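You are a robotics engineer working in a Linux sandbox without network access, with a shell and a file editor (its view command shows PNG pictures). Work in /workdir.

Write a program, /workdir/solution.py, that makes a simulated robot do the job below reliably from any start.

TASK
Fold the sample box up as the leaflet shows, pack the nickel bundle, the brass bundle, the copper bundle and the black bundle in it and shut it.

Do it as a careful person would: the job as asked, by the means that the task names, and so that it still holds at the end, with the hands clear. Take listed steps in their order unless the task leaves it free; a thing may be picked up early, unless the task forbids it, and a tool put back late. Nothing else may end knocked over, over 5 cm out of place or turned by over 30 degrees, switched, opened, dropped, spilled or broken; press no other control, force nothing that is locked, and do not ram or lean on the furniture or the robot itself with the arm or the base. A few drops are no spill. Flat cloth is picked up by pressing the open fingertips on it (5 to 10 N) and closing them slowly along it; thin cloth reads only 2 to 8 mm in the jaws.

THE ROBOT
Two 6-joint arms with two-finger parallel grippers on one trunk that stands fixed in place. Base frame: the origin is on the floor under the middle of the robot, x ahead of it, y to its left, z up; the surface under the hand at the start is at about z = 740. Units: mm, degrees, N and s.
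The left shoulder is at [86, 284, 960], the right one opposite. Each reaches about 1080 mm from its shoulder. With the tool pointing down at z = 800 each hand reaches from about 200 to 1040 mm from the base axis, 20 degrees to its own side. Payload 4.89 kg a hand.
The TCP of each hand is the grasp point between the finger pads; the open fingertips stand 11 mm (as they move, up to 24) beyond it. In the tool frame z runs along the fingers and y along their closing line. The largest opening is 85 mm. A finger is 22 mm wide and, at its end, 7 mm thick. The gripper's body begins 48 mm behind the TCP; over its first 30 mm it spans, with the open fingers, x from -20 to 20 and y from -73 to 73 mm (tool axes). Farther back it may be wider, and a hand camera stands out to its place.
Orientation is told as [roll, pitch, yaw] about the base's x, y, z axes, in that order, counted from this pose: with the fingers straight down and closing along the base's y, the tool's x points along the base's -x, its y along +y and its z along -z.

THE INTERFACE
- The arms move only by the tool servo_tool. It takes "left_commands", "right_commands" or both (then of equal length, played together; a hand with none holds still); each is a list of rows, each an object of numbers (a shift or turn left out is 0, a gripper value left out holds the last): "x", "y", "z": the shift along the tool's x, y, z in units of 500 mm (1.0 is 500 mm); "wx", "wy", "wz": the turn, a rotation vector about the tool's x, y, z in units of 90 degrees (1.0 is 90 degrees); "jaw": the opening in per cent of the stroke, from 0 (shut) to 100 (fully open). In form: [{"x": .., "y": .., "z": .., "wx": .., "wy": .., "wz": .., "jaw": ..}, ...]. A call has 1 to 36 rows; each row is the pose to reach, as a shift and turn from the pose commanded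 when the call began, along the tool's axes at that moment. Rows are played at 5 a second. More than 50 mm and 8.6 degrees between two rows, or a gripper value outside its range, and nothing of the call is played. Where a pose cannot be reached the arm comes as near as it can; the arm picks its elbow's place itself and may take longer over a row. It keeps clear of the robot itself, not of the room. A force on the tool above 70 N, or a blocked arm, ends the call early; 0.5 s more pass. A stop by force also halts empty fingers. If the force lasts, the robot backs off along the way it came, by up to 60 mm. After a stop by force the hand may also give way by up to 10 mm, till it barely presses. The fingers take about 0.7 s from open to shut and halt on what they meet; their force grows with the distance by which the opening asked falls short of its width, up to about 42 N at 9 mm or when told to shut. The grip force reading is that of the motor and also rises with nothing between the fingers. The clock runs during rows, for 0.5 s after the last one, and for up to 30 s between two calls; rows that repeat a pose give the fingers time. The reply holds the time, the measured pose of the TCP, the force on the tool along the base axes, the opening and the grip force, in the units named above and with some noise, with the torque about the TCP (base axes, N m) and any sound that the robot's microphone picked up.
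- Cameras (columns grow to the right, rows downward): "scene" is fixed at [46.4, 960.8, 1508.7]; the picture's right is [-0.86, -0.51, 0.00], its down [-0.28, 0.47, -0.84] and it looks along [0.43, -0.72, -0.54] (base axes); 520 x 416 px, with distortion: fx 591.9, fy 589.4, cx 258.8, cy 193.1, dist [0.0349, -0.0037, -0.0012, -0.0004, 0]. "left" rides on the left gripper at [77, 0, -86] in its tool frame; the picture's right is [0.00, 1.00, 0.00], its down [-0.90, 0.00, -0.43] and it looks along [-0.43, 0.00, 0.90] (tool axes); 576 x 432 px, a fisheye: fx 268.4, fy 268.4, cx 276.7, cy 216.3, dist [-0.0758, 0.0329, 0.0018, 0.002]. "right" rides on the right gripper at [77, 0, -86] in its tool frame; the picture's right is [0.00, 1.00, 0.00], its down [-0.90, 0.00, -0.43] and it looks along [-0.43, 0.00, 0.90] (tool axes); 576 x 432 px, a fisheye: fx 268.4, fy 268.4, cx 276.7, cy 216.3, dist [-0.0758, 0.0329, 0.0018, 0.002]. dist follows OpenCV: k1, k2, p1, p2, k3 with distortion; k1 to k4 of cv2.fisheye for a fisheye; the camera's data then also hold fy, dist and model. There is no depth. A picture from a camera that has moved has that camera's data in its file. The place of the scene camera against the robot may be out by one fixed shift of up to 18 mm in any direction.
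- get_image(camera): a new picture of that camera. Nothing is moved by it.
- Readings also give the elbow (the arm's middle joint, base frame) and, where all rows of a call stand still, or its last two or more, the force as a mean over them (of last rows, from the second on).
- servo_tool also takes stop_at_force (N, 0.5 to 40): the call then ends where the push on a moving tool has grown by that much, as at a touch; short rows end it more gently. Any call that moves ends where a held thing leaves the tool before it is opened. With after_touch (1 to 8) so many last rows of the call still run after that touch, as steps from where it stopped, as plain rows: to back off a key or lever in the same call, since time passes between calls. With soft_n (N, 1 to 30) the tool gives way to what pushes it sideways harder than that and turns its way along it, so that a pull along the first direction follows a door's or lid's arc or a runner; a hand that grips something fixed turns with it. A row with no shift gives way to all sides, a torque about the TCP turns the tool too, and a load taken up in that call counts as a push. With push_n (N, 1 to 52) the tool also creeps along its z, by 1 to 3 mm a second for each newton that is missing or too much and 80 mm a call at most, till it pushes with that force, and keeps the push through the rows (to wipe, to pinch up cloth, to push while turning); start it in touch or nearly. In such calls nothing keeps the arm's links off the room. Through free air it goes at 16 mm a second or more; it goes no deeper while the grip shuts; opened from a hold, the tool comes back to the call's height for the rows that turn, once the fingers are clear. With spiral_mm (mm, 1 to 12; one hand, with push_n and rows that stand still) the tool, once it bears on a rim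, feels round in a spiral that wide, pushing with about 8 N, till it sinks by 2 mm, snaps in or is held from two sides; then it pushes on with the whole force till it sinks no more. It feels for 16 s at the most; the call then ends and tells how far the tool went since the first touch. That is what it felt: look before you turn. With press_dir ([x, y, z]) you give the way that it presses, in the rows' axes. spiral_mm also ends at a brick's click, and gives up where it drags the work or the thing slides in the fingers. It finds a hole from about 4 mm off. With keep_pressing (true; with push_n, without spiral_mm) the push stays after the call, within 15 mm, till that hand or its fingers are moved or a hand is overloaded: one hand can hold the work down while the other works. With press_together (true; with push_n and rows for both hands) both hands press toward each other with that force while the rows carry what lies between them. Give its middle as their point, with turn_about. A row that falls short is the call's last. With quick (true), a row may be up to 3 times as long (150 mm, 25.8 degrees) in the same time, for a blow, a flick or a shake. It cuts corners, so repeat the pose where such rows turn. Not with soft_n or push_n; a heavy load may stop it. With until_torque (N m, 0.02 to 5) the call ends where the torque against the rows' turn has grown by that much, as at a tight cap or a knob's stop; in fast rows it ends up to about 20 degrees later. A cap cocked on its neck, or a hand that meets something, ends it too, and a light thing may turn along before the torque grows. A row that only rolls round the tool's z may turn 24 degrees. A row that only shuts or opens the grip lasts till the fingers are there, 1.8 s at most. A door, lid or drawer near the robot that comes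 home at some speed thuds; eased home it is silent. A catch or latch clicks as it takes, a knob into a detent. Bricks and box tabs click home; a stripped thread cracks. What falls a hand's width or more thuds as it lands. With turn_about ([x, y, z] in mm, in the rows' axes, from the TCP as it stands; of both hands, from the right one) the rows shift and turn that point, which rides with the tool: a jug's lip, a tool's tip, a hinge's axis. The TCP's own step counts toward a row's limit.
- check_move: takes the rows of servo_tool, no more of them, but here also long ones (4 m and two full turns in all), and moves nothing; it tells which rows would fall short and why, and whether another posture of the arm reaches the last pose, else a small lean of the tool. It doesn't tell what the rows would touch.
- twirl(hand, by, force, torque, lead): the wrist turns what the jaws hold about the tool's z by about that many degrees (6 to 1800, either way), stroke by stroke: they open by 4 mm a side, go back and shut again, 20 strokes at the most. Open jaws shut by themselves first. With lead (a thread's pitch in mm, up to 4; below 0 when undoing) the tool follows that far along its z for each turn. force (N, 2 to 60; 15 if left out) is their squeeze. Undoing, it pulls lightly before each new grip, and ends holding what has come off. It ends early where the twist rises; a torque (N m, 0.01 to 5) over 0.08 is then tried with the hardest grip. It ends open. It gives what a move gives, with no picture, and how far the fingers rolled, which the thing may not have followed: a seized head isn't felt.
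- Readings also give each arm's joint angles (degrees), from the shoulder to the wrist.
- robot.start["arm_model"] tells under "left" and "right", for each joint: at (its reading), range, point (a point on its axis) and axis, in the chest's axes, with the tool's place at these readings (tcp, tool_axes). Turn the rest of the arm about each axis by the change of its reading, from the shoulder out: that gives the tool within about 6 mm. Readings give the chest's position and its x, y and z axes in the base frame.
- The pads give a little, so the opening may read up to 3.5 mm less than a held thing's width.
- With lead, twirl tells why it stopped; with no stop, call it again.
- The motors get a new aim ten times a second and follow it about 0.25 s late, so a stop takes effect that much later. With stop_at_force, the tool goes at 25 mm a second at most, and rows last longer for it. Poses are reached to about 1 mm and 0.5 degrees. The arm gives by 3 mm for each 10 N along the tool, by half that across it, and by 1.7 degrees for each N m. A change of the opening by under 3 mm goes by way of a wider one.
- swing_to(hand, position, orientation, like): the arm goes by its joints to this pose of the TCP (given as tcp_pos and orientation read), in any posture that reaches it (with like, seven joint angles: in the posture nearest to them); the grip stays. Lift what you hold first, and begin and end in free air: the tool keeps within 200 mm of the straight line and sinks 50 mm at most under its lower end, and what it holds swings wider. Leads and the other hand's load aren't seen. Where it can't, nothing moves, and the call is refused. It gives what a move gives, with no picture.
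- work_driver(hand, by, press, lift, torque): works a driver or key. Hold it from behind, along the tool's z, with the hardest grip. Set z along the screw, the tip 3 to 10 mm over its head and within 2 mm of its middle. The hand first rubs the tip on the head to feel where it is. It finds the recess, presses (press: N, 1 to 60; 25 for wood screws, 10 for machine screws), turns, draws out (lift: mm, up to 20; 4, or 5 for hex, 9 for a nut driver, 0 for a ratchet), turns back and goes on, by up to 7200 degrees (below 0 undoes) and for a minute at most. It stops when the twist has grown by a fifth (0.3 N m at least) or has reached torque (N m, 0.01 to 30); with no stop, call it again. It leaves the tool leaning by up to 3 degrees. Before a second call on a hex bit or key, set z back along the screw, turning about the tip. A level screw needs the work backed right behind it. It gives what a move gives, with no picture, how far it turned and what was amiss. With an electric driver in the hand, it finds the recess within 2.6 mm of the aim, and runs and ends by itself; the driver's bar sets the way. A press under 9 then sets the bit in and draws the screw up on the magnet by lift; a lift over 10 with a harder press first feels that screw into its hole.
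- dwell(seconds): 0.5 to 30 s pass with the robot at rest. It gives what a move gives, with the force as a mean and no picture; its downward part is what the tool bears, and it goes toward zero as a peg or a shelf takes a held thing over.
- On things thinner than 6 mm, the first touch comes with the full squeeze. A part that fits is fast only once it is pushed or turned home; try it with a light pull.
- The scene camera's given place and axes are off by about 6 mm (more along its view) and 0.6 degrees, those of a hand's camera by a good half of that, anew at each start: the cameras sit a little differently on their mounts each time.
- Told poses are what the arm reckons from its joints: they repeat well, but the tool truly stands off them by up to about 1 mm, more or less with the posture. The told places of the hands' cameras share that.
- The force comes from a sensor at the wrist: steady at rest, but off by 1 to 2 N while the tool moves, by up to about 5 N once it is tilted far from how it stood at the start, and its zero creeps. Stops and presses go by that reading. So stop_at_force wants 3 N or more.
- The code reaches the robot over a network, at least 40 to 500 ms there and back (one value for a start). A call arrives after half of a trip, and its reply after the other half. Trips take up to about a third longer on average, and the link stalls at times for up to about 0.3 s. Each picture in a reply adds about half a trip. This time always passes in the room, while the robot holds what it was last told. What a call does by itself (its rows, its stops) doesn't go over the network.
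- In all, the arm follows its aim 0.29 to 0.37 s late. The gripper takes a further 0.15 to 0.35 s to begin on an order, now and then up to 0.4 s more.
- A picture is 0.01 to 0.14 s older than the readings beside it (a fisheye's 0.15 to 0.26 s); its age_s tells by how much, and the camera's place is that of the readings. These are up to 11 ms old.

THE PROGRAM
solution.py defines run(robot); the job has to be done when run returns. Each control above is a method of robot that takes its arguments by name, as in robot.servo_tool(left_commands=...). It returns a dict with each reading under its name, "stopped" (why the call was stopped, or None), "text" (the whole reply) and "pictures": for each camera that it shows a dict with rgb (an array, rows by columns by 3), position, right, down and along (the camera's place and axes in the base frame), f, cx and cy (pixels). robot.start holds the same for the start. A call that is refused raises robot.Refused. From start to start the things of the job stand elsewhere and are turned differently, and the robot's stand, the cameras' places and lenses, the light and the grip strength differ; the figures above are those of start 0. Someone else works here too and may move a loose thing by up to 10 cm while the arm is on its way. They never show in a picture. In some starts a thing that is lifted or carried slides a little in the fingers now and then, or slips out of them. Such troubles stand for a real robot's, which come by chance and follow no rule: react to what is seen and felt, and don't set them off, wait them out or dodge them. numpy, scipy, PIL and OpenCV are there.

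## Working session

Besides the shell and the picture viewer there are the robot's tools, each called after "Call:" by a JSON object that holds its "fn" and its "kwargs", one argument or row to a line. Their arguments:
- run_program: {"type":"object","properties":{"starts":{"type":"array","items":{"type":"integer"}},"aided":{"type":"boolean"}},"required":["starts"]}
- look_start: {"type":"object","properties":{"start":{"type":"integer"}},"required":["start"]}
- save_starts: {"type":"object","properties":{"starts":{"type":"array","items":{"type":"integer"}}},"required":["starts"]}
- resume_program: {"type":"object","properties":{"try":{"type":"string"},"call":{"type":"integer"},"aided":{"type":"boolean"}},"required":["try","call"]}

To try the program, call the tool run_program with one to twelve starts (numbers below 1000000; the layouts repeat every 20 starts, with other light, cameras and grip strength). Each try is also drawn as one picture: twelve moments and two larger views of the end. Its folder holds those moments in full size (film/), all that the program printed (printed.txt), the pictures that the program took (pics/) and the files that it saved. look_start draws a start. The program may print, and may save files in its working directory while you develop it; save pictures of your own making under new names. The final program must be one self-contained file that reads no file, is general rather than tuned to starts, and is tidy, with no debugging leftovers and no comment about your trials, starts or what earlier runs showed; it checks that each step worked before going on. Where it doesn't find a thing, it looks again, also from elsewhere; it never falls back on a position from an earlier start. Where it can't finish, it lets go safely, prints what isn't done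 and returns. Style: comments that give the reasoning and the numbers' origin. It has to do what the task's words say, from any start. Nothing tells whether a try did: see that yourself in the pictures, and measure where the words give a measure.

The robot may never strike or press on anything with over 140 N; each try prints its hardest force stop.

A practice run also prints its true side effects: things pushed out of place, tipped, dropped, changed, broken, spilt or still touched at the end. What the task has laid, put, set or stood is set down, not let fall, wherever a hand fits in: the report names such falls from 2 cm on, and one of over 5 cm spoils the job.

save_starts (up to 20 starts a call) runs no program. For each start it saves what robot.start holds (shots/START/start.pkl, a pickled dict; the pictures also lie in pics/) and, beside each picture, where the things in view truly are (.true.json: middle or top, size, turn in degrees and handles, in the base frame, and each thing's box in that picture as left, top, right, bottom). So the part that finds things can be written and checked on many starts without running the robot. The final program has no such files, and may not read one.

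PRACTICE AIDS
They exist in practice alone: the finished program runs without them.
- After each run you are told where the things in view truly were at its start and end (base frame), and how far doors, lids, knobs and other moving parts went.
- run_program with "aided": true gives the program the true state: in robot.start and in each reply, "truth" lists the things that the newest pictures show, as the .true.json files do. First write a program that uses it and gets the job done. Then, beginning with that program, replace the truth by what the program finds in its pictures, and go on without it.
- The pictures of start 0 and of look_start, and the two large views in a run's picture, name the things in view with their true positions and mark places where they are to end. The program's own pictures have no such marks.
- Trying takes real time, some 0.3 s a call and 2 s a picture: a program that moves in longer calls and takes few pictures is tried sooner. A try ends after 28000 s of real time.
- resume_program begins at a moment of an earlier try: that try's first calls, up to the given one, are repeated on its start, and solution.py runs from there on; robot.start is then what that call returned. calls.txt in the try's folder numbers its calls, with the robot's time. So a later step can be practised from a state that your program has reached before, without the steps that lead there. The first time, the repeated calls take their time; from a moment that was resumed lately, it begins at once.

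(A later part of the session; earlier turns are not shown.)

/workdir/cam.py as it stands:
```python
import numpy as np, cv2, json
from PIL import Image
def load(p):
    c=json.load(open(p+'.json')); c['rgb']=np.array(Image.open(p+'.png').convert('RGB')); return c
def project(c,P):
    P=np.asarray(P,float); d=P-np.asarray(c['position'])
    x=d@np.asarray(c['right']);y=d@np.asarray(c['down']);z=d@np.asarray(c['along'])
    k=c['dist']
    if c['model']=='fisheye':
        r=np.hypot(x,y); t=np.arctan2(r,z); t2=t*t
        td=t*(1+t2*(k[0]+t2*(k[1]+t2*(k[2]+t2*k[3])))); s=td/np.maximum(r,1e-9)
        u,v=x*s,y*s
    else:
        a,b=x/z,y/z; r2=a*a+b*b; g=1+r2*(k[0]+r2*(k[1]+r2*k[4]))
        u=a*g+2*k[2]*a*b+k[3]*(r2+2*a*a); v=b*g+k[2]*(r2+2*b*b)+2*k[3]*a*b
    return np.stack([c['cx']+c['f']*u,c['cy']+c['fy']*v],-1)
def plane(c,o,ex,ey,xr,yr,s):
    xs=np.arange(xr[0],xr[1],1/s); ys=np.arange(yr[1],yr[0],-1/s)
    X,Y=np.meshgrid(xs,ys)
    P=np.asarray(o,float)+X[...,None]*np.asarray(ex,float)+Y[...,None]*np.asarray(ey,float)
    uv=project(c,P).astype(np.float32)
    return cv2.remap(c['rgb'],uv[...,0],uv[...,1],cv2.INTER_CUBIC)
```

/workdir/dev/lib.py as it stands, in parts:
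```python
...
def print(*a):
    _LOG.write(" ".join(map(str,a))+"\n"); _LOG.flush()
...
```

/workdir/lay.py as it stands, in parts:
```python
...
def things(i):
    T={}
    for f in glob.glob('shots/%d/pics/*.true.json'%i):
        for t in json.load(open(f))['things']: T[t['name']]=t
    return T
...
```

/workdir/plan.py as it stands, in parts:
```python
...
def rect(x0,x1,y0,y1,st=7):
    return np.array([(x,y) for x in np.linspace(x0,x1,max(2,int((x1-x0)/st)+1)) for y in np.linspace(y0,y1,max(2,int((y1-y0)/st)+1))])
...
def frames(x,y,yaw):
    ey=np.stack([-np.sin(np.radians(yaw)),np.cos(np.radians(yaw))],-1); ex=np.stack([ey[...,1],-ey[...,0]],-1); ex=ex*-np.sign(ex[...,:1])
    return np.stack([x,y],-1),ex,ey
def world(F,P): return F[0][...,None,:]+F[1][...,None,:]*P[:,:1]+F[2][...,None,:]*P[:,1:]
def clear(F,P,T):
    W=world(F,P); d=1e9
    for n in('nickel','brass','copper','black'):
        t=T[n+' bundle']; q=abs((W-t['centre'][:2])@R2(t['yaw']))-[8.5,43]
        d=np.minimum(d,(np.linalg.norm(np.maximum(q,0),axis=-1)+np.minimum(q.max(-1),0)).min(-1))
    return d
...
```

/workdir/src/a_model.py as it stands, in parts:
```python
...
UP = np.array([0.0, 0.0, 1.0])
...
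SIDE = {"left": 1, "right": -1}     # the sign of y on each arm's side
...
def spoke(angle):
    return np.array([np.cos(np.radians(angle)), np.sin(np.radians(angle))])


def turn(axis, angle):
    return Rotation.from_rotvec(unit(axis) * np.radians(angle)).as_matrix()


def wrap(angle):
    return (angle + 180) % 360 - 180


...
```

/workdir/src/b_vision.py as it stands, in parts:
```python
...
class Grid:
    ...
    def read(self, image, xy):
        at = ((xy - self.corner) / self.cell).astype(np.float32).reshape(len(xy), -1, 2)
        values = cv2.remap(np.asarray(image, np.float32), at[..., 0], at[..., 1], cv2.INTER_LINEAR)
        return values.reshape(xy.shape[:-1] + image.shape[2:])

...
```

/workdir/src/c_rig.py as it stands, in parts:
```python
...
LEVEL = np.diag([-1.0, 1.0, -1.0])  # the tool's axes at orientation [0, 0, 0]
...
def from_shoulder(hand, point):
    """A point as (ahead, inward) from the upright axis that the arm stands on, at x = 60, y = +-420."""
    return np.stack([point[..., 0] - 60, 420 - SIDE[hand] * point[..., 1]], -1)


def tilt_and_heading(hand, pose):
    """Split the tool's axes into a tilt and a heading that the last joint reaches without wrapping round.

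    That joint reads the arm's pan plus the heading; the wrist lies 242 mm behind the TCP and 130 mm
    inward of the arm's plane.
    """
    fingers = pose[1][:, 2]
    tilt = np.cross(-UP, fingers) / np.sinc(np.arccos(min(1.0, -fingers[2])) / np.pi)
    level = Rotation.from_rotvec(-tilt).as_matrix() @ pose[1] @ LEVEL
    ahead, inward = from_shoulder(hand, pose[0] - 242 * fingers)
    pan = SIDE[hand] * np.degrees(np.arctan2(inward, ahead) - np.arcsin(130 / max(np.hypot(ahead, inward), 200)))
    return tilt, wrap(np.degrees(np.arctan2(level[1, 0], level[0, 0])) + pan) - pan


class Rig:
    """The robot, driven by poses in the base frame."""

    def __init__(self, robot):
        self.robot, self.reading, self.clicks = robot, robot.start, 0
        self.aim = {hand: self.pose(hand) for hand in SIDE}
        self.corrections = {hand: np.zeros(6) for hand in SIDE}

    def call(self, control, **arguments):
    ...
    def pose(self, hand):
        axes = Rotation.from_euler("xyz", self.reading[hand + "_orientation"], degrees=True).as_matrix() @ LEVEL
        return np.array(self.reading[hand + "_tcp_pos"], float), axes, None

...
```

```bash
cd /workdir && python -c "
import pickle,json
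s=pickle.load(open('shots/0/start.pkl','rb'))
m=s['arm_model']
for h in m:
    print(h)
    v=m[h]
    if isinstance(v,dict):
        for k,x in v.items():
            if isinstance(x,list) and isinstance(x[0],dict):
                for j in x: print('  ',j)
            else: print('  ',k,x)
    else: print(v)
"; cat lay.py plan.py; cat fake.py
```

```text
left
   at [-10.94, 16.9, 0.0, 90.69, 107.64, 89.99, -10.86]
   range [[-170.0, 170.0], [-95.0, 112.0], [0.0, 0.0], [2.0, 164.0], [-66.0, 273.0], [-170.0, 170.0], [-175.0, 175.0]]
   point [[60.0, 420.0, 0.0], [86.2, 284.5, 0.0], [86.2, 284.5, 0.0], [182.6, 436.6, 406.7], [549.5, 507.5, 288.2], [573.6, 382.8, 288.2], [671.9, 401.7, 188.3]]
   axis [[0.0, 0.0, -1.0], [-0.1897, 0.9818, 0.0], [0.0, 0.0, 0.0], [-0.1897, 0.9818, 0.0], [0.1897, -0.9818, 0.0], [0.9818, 0.1897, 0.001], [-0.001, 0.0, 1.0]]
   slides [False, False, False, False, False, False, False]
   tcp [672.0, 401.7, 46.3]
   tool_axes [[-1.0, -0.0014, -0.001], [-0.0014, 1.0, 0.0], [0.001, 0.0, -1.0]]
right
   at [4.09, 3.73, 0.0, 98.84, 102.55, 90.02, 4.15]
   range [[-170.0, 170.0], [-95.0, 112.0], [0.0, 0.0], [2.0, 164.0], [-66.0, 273.0], [-170.0, 170.0], [-175.0, 175.0]]
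   point [[60.0, -420.0, 0.0], [50.2, -282.4, 0.0], [50.2, -282.4, 0.0], [87.1, -411.1, 424.1], [468.7, -383.8, 338.8], [459.6, -257.1, 338.8], [559.4, -250.0, 238.8]]
   axis [[0.0, 0.0, 1.0], [-0.0713, 0.9975, 0.0], [0.0, 0.0, 0.0], [-0.0713, 0.9975, 0.0], [0.0713, -0.9975, 0.0], [-0.9975, -0.0713, 0.0002], [-0.0001, -0.0004, -1.0]]
   slides [False, False, False, False, False, False, False]
   tcp [559.4, -250.0, 96.8]
   tool_axes [[-1.0, 0.0011, 0.0001], [0.0011, 1.0, -0.0004], [-0.0001, -0.0004, -1.0]]
import json,glob,numpy as np,cv2,pickle
from PIL import Image
from cam import *
half=[(0,-160),(26,-160),(26,-163),(58,-163),(58,-160),(71,-160),(73,-119),(77.5,-112),(77.5,-69),(79.5,-69),(79.5,-120),(108,-120),(118,-100),(120,-66),(120,66),(118,97),(108,117),(79.5,117),(79.5,69),(77,69),(77,112),(72,112),(72,120),(95,130),(107.5,157),(107.5,222),(72,234),(72,240),(67,240),(55,276),(0,276)]
OUT=np.array(half+[(-x,y) for x,y in half[::-1]])
def things(i):
    T={}
    for f in glob.glob('shots/%d/pics/*.true.json'%i):
        for t in json.load(open(f))['things']: T[t['name']]=t
    return T
def R2(a): a=np.radians(a); return np.array([[np.cos(a),-np.sin(a)],[np.sin(a),np.cos(a)]])
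if __name__=='__main__':
  W=Image.new('RGB',(4*450,5*330))
  for i in range(20):
    T=things(i); acc=None
    ims=[]
    for c in('scene','left','right'):
        C=load('shots/%d/pics/000_%s'%(i,c)); ims.append(plane(C,(0,0,740),(0,-1,0),(1,0,0),(-450,450),(120,780),0.5))
    im=ims[0].copy()
    px=lambda P:np.c_[(-P[:,1]+450)*.5,(780-P[:,0])*.5].round().astype(np.int32)
    b=T['sample box']; cv2.polylines(im,[px(OUT@R2(b['yaw']).T+b['centre'][:2])],True,(255,0,0),1)
    for n in('nickel','brass','copper','black'):
        t=T[n+' bundle']; cv2.polylines(im,[px(np.array([(-8.5,-43),(8.5,-43),(8.5,43),(-8.5,43)])@R2(t['yaw']).T+t['centre'][:2])],True,(0,255,0),1)
    cv2.putText(im,str(i),(5,25),0,0.9,(255,255,0),2)
    W.paste(Image.fromarray(im),(i%4*450,i//4*330))
  W.save('pics/t.png')
from lay import *
import sys
def rect(x0,x1,y0,y1,st=7):
    return np.array([(x,y) for x in np.linspace(x0,x1,max(2,int((x1-x0)/st)+1)) for y in np.linspace(y0,y1,max(2,int((y1-y0)/st)+1))])
def dens(P,st=8):
    return np.vstack([np.linspace(a,b,int(np.linalg.norm(b-a)/st)+2) for a,b in zip(P,np.roll(P,-1,0))])
O=dens(OUT)
FAR=rect(-149,-120,-14,44); REST=np.vstack([rect(-115,-80,100,128),rect(-115,-80,-128,-100),rect(-14,14,-189,-160),rect(-137,-107,161,214),rect(-14,14,276,305),rect(-122,-107,100,220)])
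LID=np.array([(138,0),(112,120),(126,175),(60,265),(0,295),(0,330)]); FRONT=np.array([(0,-170),(112,-125),(38,-260)])
def frames(x,y,yaw):
    ey=np.stack([-np.sin(np.radians(yaw)),np.cos(np.radians(yaw))],-1); ex=np.stack([ey[...,1],-ey[...,0]],-1); ex=ex*-np.sign(ex[...,:1])
    return np.stack([x,y],-1),ex,ey
def world(F,P): return F[0][...,None,:]+F[1][...,None,:]*P[:,:1]+F[2][...,None,:]*P[:,1:]
def clear(F,P,T):
    W=world(F,P); d=1e9
    for n in('nickel','brass','copper','black'):
        t=T[n+' bundle']; q=abs((W-t['centre'][:2])@R2(t['yaw']))-[8.5,43]
        d=np.minimum(d,(np.linalg.norm(np.maximum(q,0),axis=-1)+np.minimum(q.max(-1),0)).min(-1))
    return d
def reach(F,P,s):
    W=world(F,P); return np.minimum(W[...,0]-180,np.linalg.norm(W-[60,420*s],axis=-1)-265).min(-1)
for i in range(20):
    T=things(i); b=T['sample box']; x,y=b['centre'][:2]; yaw=b['yaw']; s=1 if abs(yaw)<90 else -1
    F=frames(np.array(x),np.array(y),np.array(yaw))
    n0=reach(F,LID[:1],s); f0=clear(F,FAR,T)
    dx,dy,da=[a.ravel() for a in np.meshgrid(np.arange(-60,61,10),np.arange(-60,61,10),np.arange(-28,29,4))]
    G=frames(x+dx,y+dy,yaw+da)
    c=clear(G,np.vstack([O,REST,FAR]),T); r=np.minimum(reach(G,LID,s),reach(G,FRONT,-s))
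    cost=np.hypot(dx,dy)/10+abs(da)/8+np.maximum(0,16-c)**2/10+np.maximum(0,25-r)**2/30
    k=cost.argmin(); k0=np.flatnonzero((dx==0)&(dy==0)&(da==0))[0]
    print('%2d near %4.0f far %4.0f | here c %4.0f r %4.0f | move %d %d %d c %.0f r %.0f'%(i,n0,f0,c[k0],r[k0],dx[k],dy[k],da[k],c[k],r[k]))
# dry run without physics: catches coding errors and too-long rows
import sys,numpy as np,pickle
from scipy.spatial.transform import Rotation as Ro
src=open('solution.py').read(); G={}; import os; os.makedirs('/tmp/fk',exist_ok=True); os.chdir('/tmp/fk'); exec(compile(src,'solution.py','exec'),G)
L=G['LEVEL']
class Fake:
    class Refused(Exception): pass
    def __init__(s,place):
        s.p={'left':(np.array([600,300,1000.]),L),'right':(np.array([600,-300,1000.]),L)}; s.j={'left':85,'right':85}; s.t=0; s.F=np.zeros(3); s.start=s.rd(); s.place=place; s.worst={}
    def rd(s,**k):
        r=dict(time_s=s.t,stopped=None,text='heard: click',pictures={'left':None,'right':None})
        for h,(p,R) in s.p.items(): r.update({h+'_tcp_pos':p,h+'_orientation':Ro.from_matrix(R@L).as_euler('xyz',degrees=True),h+'_contact_force':s.F,h+'_opening':s.j[h]})
        return r
    def servo_tool(s,**k):
        import traceback; names=[x.name for x in traceback.extract_stack()]
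        for h in s.p:
            rows=k.get(h+'_commands')
            if not rows: continue
            assert len(rows)<=36; p0,R0=s.p[h]
            for r in rows:
                p=p0+R0@np.array([r['x'],r['y'],r['z']])*500; R=R0@Ro.from_rotvec(np.array([r['wx'],r['wy'],r['wz']])*np.pi/2).as_matrix()
                d=np.linalg.norm(p-s.p[h][0]); a=np.degrees(Ro.from_matrix(s.p[h][1].T@R).magnitude())
                assert d<50 and a<8.6,(d,a); s.p[h]=(p,R)
                if 'jaw' in r: s.j[h]=r['jaw']*.85
            if 'grip' in names and s.j[h]==0: s.j[h]=17 if 'pack' in names else 9 if 'latch_front_wall' in names else 3
            n=len(rows)
            s.F=np.zeros(3)
            if 'lift_edge' in names and s.p[h][0][2]<765:
                f=sys._getframe()
                while f.f_code.co_name!='lift_edge': f=f.f_back
                s.F=f.f_locals['self'].box.vector(f.f_locals['out'])*15
        s.t+=n*.2+.8; return s.rd()
    def dwell(s,seconds): s.t+=seconds; return s.rd()
    def get_image(s,camera): s.t+=1; return s.rd()
    def check_move(s,**k): return s.rd()
for place in((410,65,270),(458,-19,55)):
    class V:
        def __init__(s,*a): pass
    G['View']=V; G['search_box']=lambda *a:place; G['_fit']=lambda v,b,*a,**k:(b,1)
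    G['_mb']=lambda v,b,n,a:80 if 'side' in n else b.bend[n]
    G['_fb']=lambda *a:{n:np.array([620,150-100*i,40*i+.5]) for i,n in enumerate(G['BUNDLES'])}
    G['run'](Fake(place))
print(''.join(l for l in open('log.txt') if l[:2] in('==','!!') or l[0] not in '# ' or l.startswith('  File'))[:5000])
```

```bash
cd /workdir && python lay.py
```

```text
(no output)
```

View /workdir/pics/t.png

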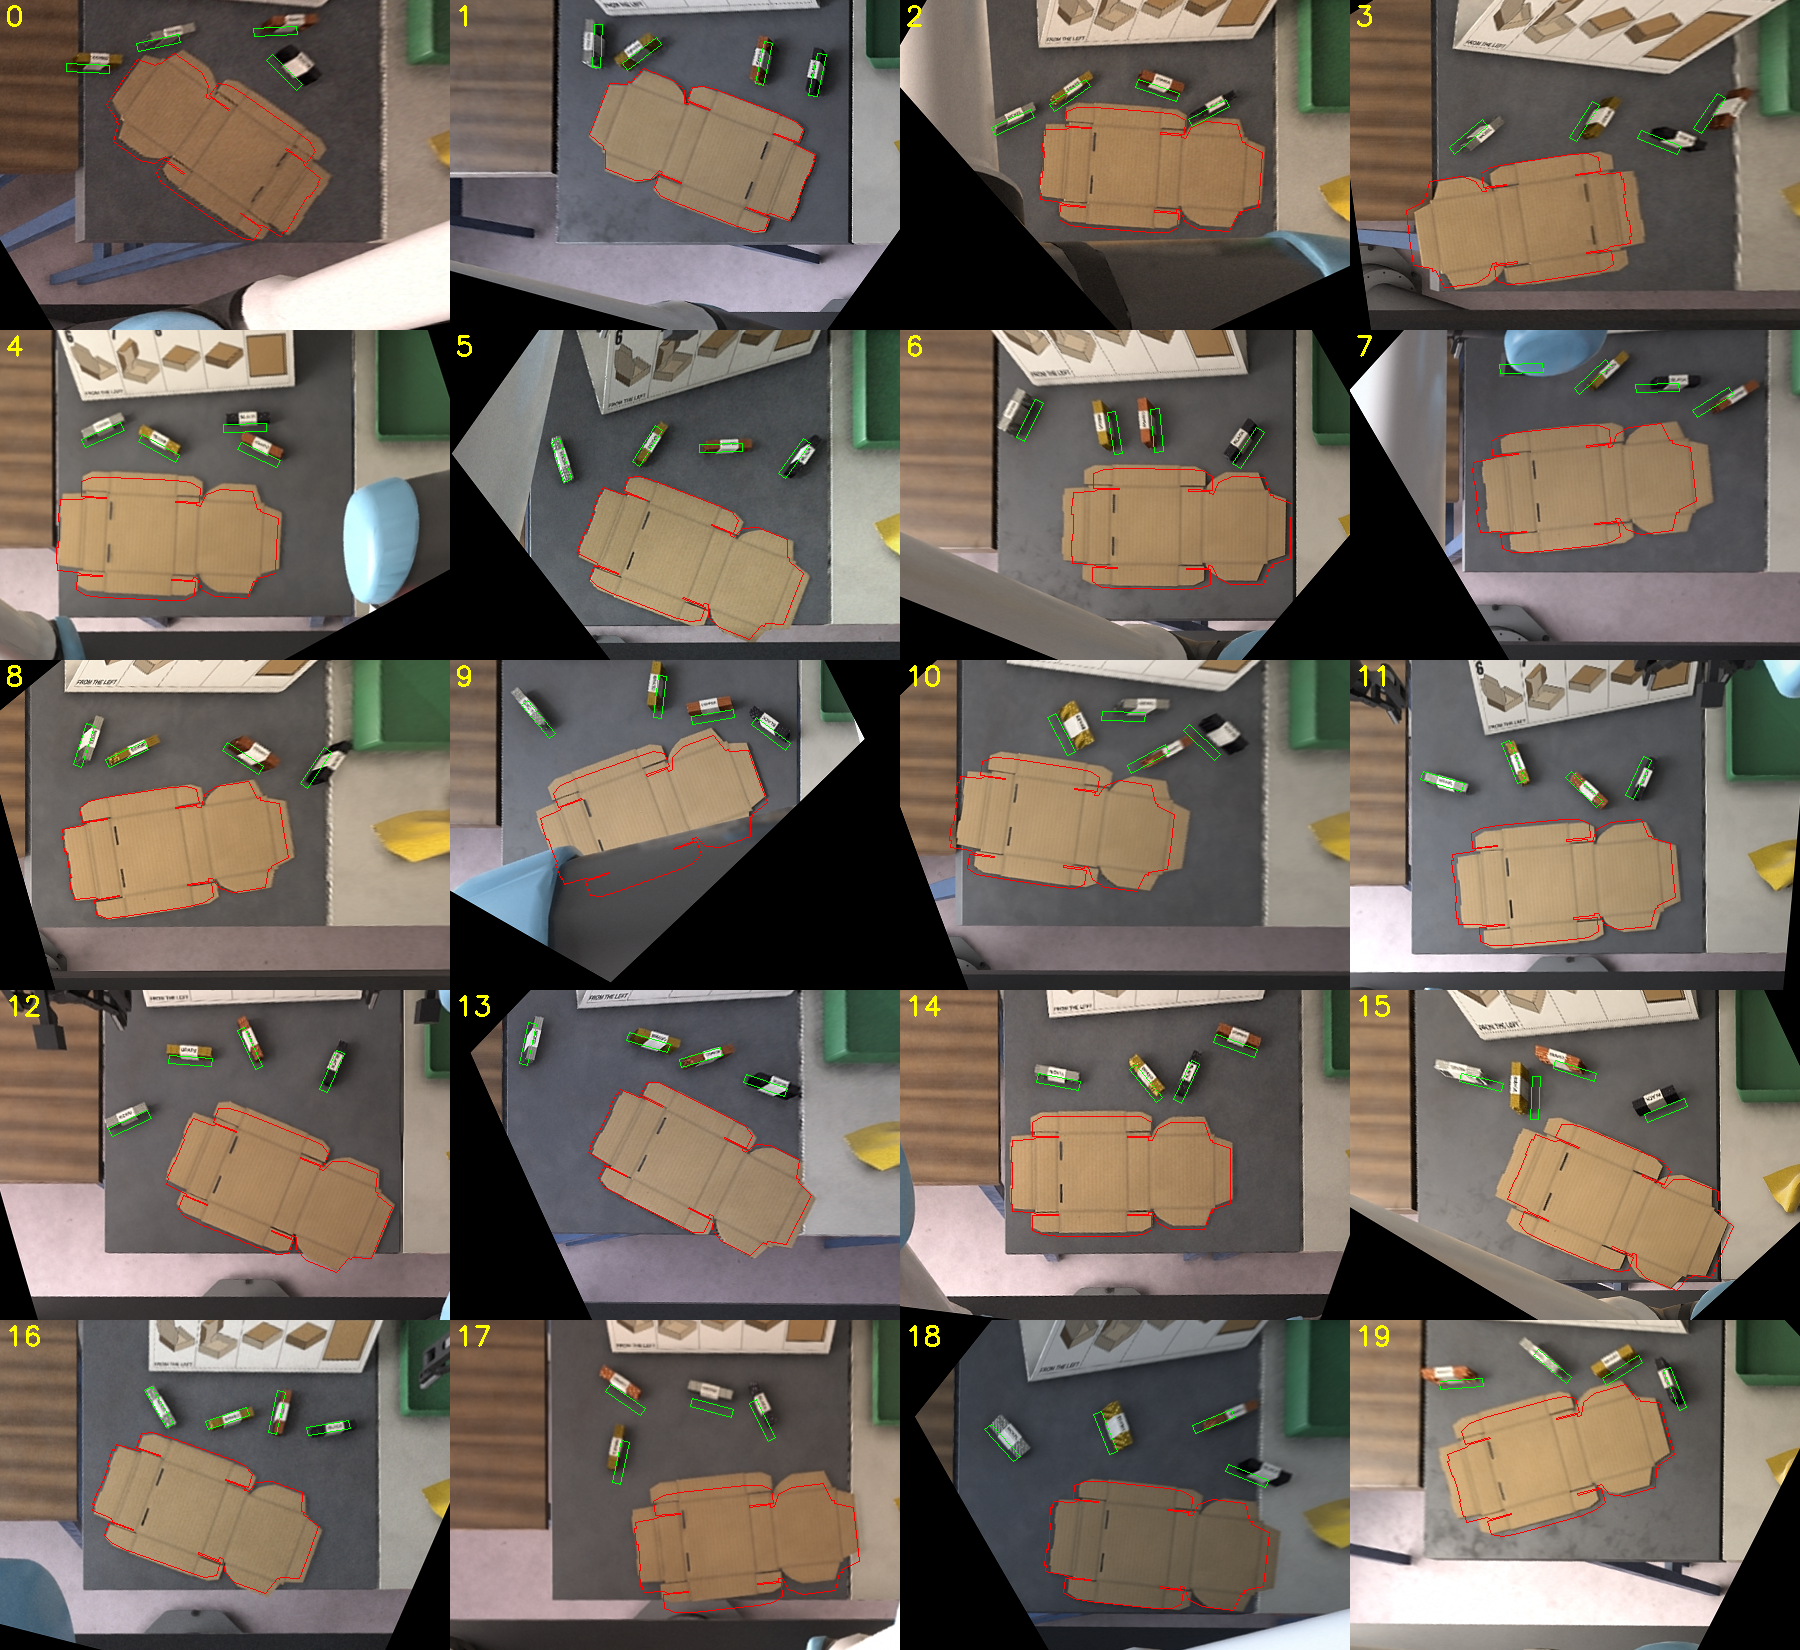

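```bash
cd /workdir && cat > plan2.py <<'E'
from lay import *
import sys
exec(open('plan.py').read().split('for i in range(20)')[0].split('import sys')[1])
def reach(F,P,s):
    W=world(F,P); return np.minimum(W[...,0]-180,np.linalg.norm(W-[60,420*s],axis=-1)-280).min(-1)
ear=float(sys.argv[1])
TR=np.vstack([rect(-149,-76,-14,44),rect(-125,120,-128,128),rect(-72,72,-163,-69),rect(-14,14,-189,-160)])
LD=np.vstack([rect(-137,-72,168,214),rect(-122,108,100,225),rect(-60,60,240,276),rect(-14,14,276,305),rect(-100,80,-72,100)])
TRr=np.array([(145,30),(ear,115),(0,162)]); TRf=np.array([(0,-170),(ear,-115),(38,-296),(38,-230)])
LDr=np.array([(126,182),(126,264),(0,295),(0,350),(0,410),(0,450)]); LDf=np.array([(0,-130)])
for i in range(20):
    T=things(i); b=T['sample box']; x,y=b['centre'][:2]; yaw=b['yaw']; s=1 if abs(yaw)<90 else -1
    dx,dy,da=[a.ravel() for a in np.meshgrid(np.arange(-30,101,10),np.arange(-120,121,12),np.arange(-40,41,4))]
    G=frames(x+dx,y+dy,yaw+da); o='%2d (%d,%d,%d) near %3.0f'%(i,x,y,(yaw+90)%180-90,reach(frames(np.array(x),np.array(y),np.array(yaw)),TRr[:1],s))
    ct,cl=clear(G,TR[::2],T),clear(G,LD[::2],T); rt=np.minimum(reach(G,TRr,s),reach(G,TRf,-s)); rl=np.minimum(reach(G,LDr,s),reach(G,LDf,-s))
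    for nm,c,r in(('both',np.minimum(ct,cl),np.minimum(rt,rl)),('tray',ct,rt),('lid',cl,rl)):
        cost=np.hypot(dx,dy)/30+abs(da)/20+np.maximum(0,14-c)**2/10+np.maximum(0,12-r)**2/10
        k=cost.argmin(); o+=' | %s %4d %4d %3d c%3.0f r%3.0f'%(nm,dx[k],dy[k],da[k],c[k],r[k])
    print(o)
E
python plan2.py 190; python plan2.py 150
```

```text
 0 (458,-19,-35) near 165 | both    0    0  16 c 27 r 17 | tray    0    0  16 c 47 r 17 | lid    0    0   8 c 14 r149
 1 (464,-105,-21) near 159 | both  -10    0   8 c 18 r 13 | tray    0    0  12 c 18 r 25 | lid  -10    0   0 c 16 r118
 2 (441,5,-4) near 114 | both  -30   36  -4 c  7 r  8 | tray  -30   12   0 c 16 r 33 | lid  -20  108   0 c 15 r 60
 3 (343,58,8) near  15 | both   90   12 -24 c -7 r 10 | tray   30  -12  -8 c  1 r  3 | lid   20  -96 -20 c 15 r 12
 4 (363,173,-3) near  37 | both   20 -120   4 c  0 r  7 | tray   20 -120   4 c  9 r  7 | lid    0    0   0 c 38 r 34
 5 (342,21,-21) near  16 | both   50  -12  28 c -1 r  3 | tray   40  -12  24 c  8 r  6 | lid   30   48  20 c 31 r 11
 6 (383,-55,-1) near  57 | both   10  120   4 c  5 r  5 | tray    0   36   0 c  6 r 11 | lid    0   72  12 c 13 r 13
 7 (463,38,6) near 142 | both    0    0   0 c 35 r 67 | tray    0    0   0 c 40 r 67 | lid    0    0   0 c 35 r 76
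 8 (397,156,9) near  78 | both   10  -84  -4 c 12 r  9 | tray   40  -60   0 c 13 r 15 | lid  -10    0   0 c 15 r 55
 9 (453,95,20) near 147 | both    0    0  -8 c 28 r 17 | tray    0    0  -8 c 63 r 17 | lid    0    0  -4 c 14 r129
10 (455,182,-8) near 127 | both    0   24 -24 c 14 r 10 | tray    0    0 -32 c 19 r 45 | lid    0    0  -8 c 15 r 40
11 (336,80,5) near  14 | both   50  -24  -4 c -6 r  6 | tray   50  -24  -4 c -4 r  6 | lid    0   12   0 c 13 r 15
12 (398,-57,-22) near  72 | both   10   60  28 c 11 r 10 | tray   10    0   4 c 58 r 12 | lid   10  -36  36 c 14 r 12
13 (446,-1,-27) near 123 | both   10   12  16 c 16 r 16 | tray    0    0   0 c 41 r 44 | lid   10   12  16 c 16 r 16
14 (409,65,0) near  84 | both  -10  -12   0 c 18 r 13 | tray    0    0   4 c 20 r 15 | lid    0    0  -4 c 20 r 28
15 (365,-40,-23) near  40 | both   20   96  20 c  6 r -2 | tray   20   36  24 c 13 r 13 | lid   10  120  20 c 15 r 16
16 (411,92,-20) near  84 | both  -10  -36  20 c 13 r 11 | tray  -10  -36  20 c 14 r 11 | lid    0    0  12 c 30 r 16
17 (323,-87,6) near   2 | both  100   12  16 c -3 r  4 | tray   70   24 -12 c 19 r 12 | lid  -10   12  36 c 15 r 28
18 (331,-7,-6) near   4 | both   70   48   8 c -7 r 16 | tray   50  -36   8 c 10 r  7 | lid  -10   48  28 c 13 r 16
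19 (488,83,16) near 177 | both    0    0 -12 c 18 r 50 | tray    0    0   0 c 17 r 36 | lid    0    0 -12 c 18 r115
 0 (458,-19,-35) near 165 | both    0    0  16 c 27 r 17 | tray    0    0  16 c 47 r 17 | lid    0    0   8 c 14 r149
 1 (464,-105,-21) near 159 | both  -10    0   8 c 18 r 13 | tray    0    0  12 c 18 r 41 | lid  -10    0   0 c 16 r118
 2 (441,5,-4) near 114 | both  -30   60  -4 c  7 r 11 | tray  -30   12   0 c 16 r 68 | lid  -20  108   0 c 15 r 60
 3 (343,58,8) near  15 | both   90   12 -24 c -7 r 47 | tray   10    0  -4 c 16 r 11 | lid   20  -96 -20 c 15 r 12
 4 (363,173,-3) near  37 | both   10 -108   0 c  9 r  6 | tray   20   12 -40 c 11 r 15 | lid    0    0   0 c 38 r 34
 5 (342,21,-21) near  16 | both   40   36  16 c -1 r  4 | tray   10    0  16 c 26 r 13 | lid   30   48  20 c 31 r 11
 6 (383,-55,-1) near  57 | both  -10  120   0 c 10 r  6 | tray  -10    0   0 c 14 r 20 | lid    0   72  12 c 13 r 13
 7 (463,38,6) near 142 | both    0    0   0 c 35 r 67 | tray    0    0   0 c 40 r 67 | lid    0    0   0 c 35 r 76
 8 (397,156,9) near  78 | both   20  -60 -12 c 15 r 13 | tray   40  -36   0 c 17 r 13 | lid  -10    0   0 c 15 r 55
 9 (453,95,20) near 147 | both    0    0  -8 c 28 r 17 | tray    0    0  -8 c 63 r 17 | lid    0    0  -4 c 14 r129
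10 (455,182,-8) near 127 | both  -10   12 -12 c 15 r 11 | tray  -10   12 -12 c 15 r 11 | lid    0    0  -8 c 15 r 40
11 (336,80,5) near  14 | both   30  -12  -8 c  3 r  1 | tray   20  -36 -12 c  8 r 12 | lid    0   12   0 c 13 r 15
12 (398,-57,-22) near  72 | both   10  -36  36 c 14 r 12 | tray    0    0   0 c 58 r 36 | lid   10  -36  36 c 14 r 12
13 (446,-1,-27) near 123 | both   10   12  16 c 16 r 16 | tray    0    0   0 c 41 r 80 | lid   10   12  16 c 16 r 16
14 (409,65,0) near  84 | both    0    0  -4 c 20 r 28 | tray    0    0   0 c 22 r 32 | lid    0    0  -4 c 20 r 28
15 (365,-40,-23) near  40 | both   20   96  20 c  6 r  7 | tray   10    0   0 c 20 r 12 | lid   10  120  20 c 15 r 16
16 (411,92,-20) near  84 | both  -10  -12  16 c 16 r 13 | tray  -10    0   0 c 21 r 13 | lid    0    0  12 c 30 r 16
17 (323,-87,6) near   2 | both   90    0  20 c -1 r 35 | tray   40   36   0 c 17 r 11 | lid  -10   12  36 c 15 r 28
18 (331,-7,-6) near   4 | both   30   72   4 c  4 r -1 | tray   20    0   4 c 23 r 14 | lid  -10   48  28 c 13 r 16
19 (488,83,16) near 177 | both    0    0 -12 c 18 r 77 | tray    0    0   0 c 17 r 36 | lid    0    0 -12 c 18 r115
```

```bash
cd /workdir && sed -i 's/^LDr=.*/LDr=np.array([(126,182),(118,200),(83,240),(60,264),(-35,295),(-72,375),(-100,420)]); LDf=np.array([(0,-130)])/; s/rect(-14,14,276,305)/rect(-49,-21,276,305)/; s/np.arange(-120,121,12)/np.arange(-84,85,12)/; s/np.arange(-40,41,4)/np.arange(-32,33,4)/' plan2.py && python plan2.py 104; grep -n "lean\|ear" dev/*.py | head -30
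```

```text
 0 (458,-19,-35) near 165 | both    0    0  16 c 27 r 17 | tray    0    0  16 c 47 r 17 | lid    0    0   0 c 13 r157
 1 (464,-105,-21) near 159 | both  -10    0   8 c 18 r 13 | tray    0    0  12 c 18 r 41 | lid  -10    0   0 c 16 r118
 2 (441,5,-4) near 114 | both  -20    0 -12 c 16 r 17 | tray  -30   12   0 c 16 r 70 | lid    0    0 -20 c 16 r 19
 3 (343,58,8) near  15 | both    0  -84  -4 c  7 r -3 | tray    0    0   0 c 20 r 15 | lid   20  -84  -4 c 19 r 12
 4 (363,173,-3) near  37 | both    0  -84  -4 c 14 r 16 | tray    0    0 -32 c 22 r 19 | lid    0    0   0 c 38 r 48
 5 (342,21,-21) near  16 | both   20   12  16 c 17 r 14 | tray    0    0   4 c 20 r 15 | lid    0    0  28 c 26 r 16
 6 (383,-55,-1) near  57 | both  -20   72   0 c 20 r 10 | tray  -10    0   0 c 14 r 46 | lid  -10   48  12 c 13 r 25
 7 (463,38,6) near 142 | both    0    0   0 c 35 r 67 | tray    0    0   0 c 40 r 67 | lid    0    0   0 c 35 r114
 8 (397,156,9) near  78 | both   10  -12 -12 c 20 r 14 | tray   20  -12  -4 c 27 r 14 | lid  -10    0   0 c 15 r 55
 9 (453,95,20) near 147 | both    0    0  -8 c 28 r 17 | tray    0    0  -8 c 63 r 17 | lid    0    0  -4 c 14 r129
10 (455,182,-8) near 127 | both  -20    0  -4 c 16 r 35 | tray  -10   12   0 c 14 r 34 | lid    0    0  -8 c 15 r104
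11 (336,80,5) near  14 | both   20    0 -12 c 19 r 17 | tray   10    0 -16 c 36 r 12 | lid    0    0   0 c 13 r 46
12 (398,-57,-22) near  72 | both    0    0  32 c 14 r 14 | tray    0    0   0 c 58 r 70 | lid    0    0  32 c 14 r 14
13 (446,-1,-27) near 123 | both    0    0   4 c 45 r 23 | tray    0    0   0 c 41 r121 | lid    0    0   4 c 61 r 23
14 (409,65,0) near  84 | both    0    0  -4 c 20 r 57 | tray    0    0   0 c 22 r 37 | lid    0    0  -4 c 20 r 73
15 (365,-40,-23) near  40 | both   10   48  20 c 18 r 12 | tray    0    0   0 c 30 r 40 | lid   30   36  16 c 15 r 12
16 (411,92,-20) near  84 | both  -10    0   0 c 21 r 23 | tray  -10    0   0 c 21 r 57 | lid    0    0   0 c 39 r 33
17 (323,-87,6) near   2 | both   70   36   0 c  4 r  4 | tray   20   12   0 c 45 r 12 | lid  -10   24  32 c 17 r 19
18 (331,-7,-6) near   4 | both   20   60   0 c 13 r 12 | tray   10    0   0 c 37 r 14 | lid   10   36   8 c 17 r 12
19 (488,83,16) near 177 | both    0    0 -12 c 18 r 92 | tray    0    0   0 c 17 r 36 | lid    0    0 -12 c 18 r159
dev/e4.py:8:    ear(g,'right',1,1,160)
dev/e4.py:9:    ear(g,'right',-1,1,160)
dev/e4.py:14:    ear(g,'left',1,-1,160)
dev/e4.py:15:    ear(g,'left',-1,-1,160)
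dev/lib.py:18:SHORT={'left side':'LS','right side':'RS','left front ear':'LFE','right front ear':'RFE','left back ear':'LBE','right back ear':'RBE','front wall':'FW','wall top':'WT','inner wall':'IW','back wall':'BW','lid':'LID','left lid wing':'LW','right lid wing':'RW','lid flap':'FLAP'}
dev/lib.py:51:        print(o,'|',s.state(),('STOP '+str(s.r['stopped'])[8:70]) if s.r['stopped'] else '',' '.join(l for l in s.r['text'].split('\n') if 'sound' in l or 'hear' in l))
dev/prim.py:3:def pin(g,h,x,y,lean,n=36):
dev/prim.py:4:    R=axes(g.V(0,lean,-1),g.V(0,-np.sign(lean),0))
dev/prim.py:43:def ear(g,h,sx,sy,upto=160,r=38,hold=3):
dev/prim.py:55:    g.play({h:[W(b) for b in np.arange(0,41,8)]},'ear')
dev/prim.py:56:    g.play({h:[W(b) for b in np.arange(48,upto+1,8)]},'ear')
dev/prim.py:73:def fold(g,h,H,out,L,end,shift,lean=0,hold=5,push=15):
dev/prim.py:76:    R=axes(-UP-lean*unit(shift+1e-9),out)
```

```bash
cd /workdir && python - <<'E'
import re
def sub(f,a,b,n=1):
    s=open(f).read(); assert s.count(a)>=1,(f,a); open(f,'w').write(s.replace(a,b) if n==0 else s.replace(a,b,n))
f='src/c_rig.py'
s=open(f).read()
i=s.index('def tilt_and_heading'); j=s.index('class Rig:')
s=s[:i]+'''def last_joint(hand, pose):
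    """The last joint's reading at a pose. The wrist lies 242 mm behind the TCP, 134 mm inward of the arm's plane."""
    position, axes = pose[:2]
    ahead, inward = from_shoulder(hand, position - 242 * axes[:, 2])
    pan = np.degrees(np.arctan2(inward, ahead) - np.arcsin(134 / max(np.hypot(ahead, inward), 200)))
    zero = np.cross([*spoke(90 - SIDE[hand] * pan), 0], axes[:, 2])  # where the tool's x points at a reading of 0
    return np.degrees(np.arctan2(zero @ axes[:, 1], zero @ axes[:, 0]))


def within_roll(hand, pose):
    """Roll the tool just enough to keep the last joint 15 degrees short of its ends, at +-175."""
    angle = last_joint(hand, pose)
    return pose[0], pose[1] @ turn(UP, angle - np.clip(angle, -160, 160)), pose[2]


def tilt_and_heading(hand, pose):
    """Split the tool's axes into a tilt and a heading that the last joint reaches without wrapping round."""
    fingers = pose[1][:, 2]
    tilt = np.cross(-UP, fingers) / np.sinc(np.arccos(min(1.0, -fingers[2])) / np.pi)
    level = Rotation.from_rotvec(-tilt).as_matrix() @ pose[1] @ LEVEL
    joint = last_joint(hand, pose)
    return tilt, joint + wrap(np.degrees(np.arctan2(level[1, 0], level[0, 0])) - joint)


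'''+s[j:]
open(f,'w').write(s)
E
cat > t7.py <<'E'
exec(''.join(open('/workdir/src/'+f).read() for f in('a_model.py','b_vision.py','c_rig.py')))
import pickle
for i in range(3):
  s=pickle.load(open('shots/%d/start.pkl'%i,'rb'))
  for h in SIDE:
    m=s['arm_model'][h]
    rng=np.random.default_rng(i)
    for k in range(3):
        d=rng.uniform(-1,1,7)*[30,10,0,10,25,25,150]; p=np.array(m['tcp']); R=np.array(m['tool_axes']).T
        for j in range(6,-1,-1):
            if j==2: continue
            T=turn(m['axis'][j],d[j]); p=T@(p-m['point'][j])+m['point'][j]; R=T@R
        P=(p+[0,0,960],R,0)
        print(h,'%.1f %.1f'%(m['at'][6]+d[6],last_joint(h,P)),'%.1f'%last_joint(h,within_roll(h,P)),'%.0f'%tilt_and_heading(h,P)[1])
E
python t7.py
```

```text
left 21.1 21.1 21.1 29
left -150.8 -150.8 -150.8 -159
left -152.4 -152.4 -152.4 -155
right 36.1 -36.1 -36.1 -29
right -135.8 135.8 135.8 159
right -137.4 137.4 137.4 155
left 108.1 108.1 108.1 99
left 96.3 96.3 96.3 92
left 84.9 84.9 84.9 88
right 80.7 -80.7 -80.7 -99
right 68.9 -68.9 -68.9 -92
right 57.5 -57.5 -57.5 -88
left -94.7 -94.7 -94.7 -78
left 49.7 49.7 49.7 78
left -47.3 -47.3 -47.3 -40
right -98.9 98.9 98.9 78
right 45.5 -45.5 -45.5 -78
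right -51.5 51.5 51.5 40
```

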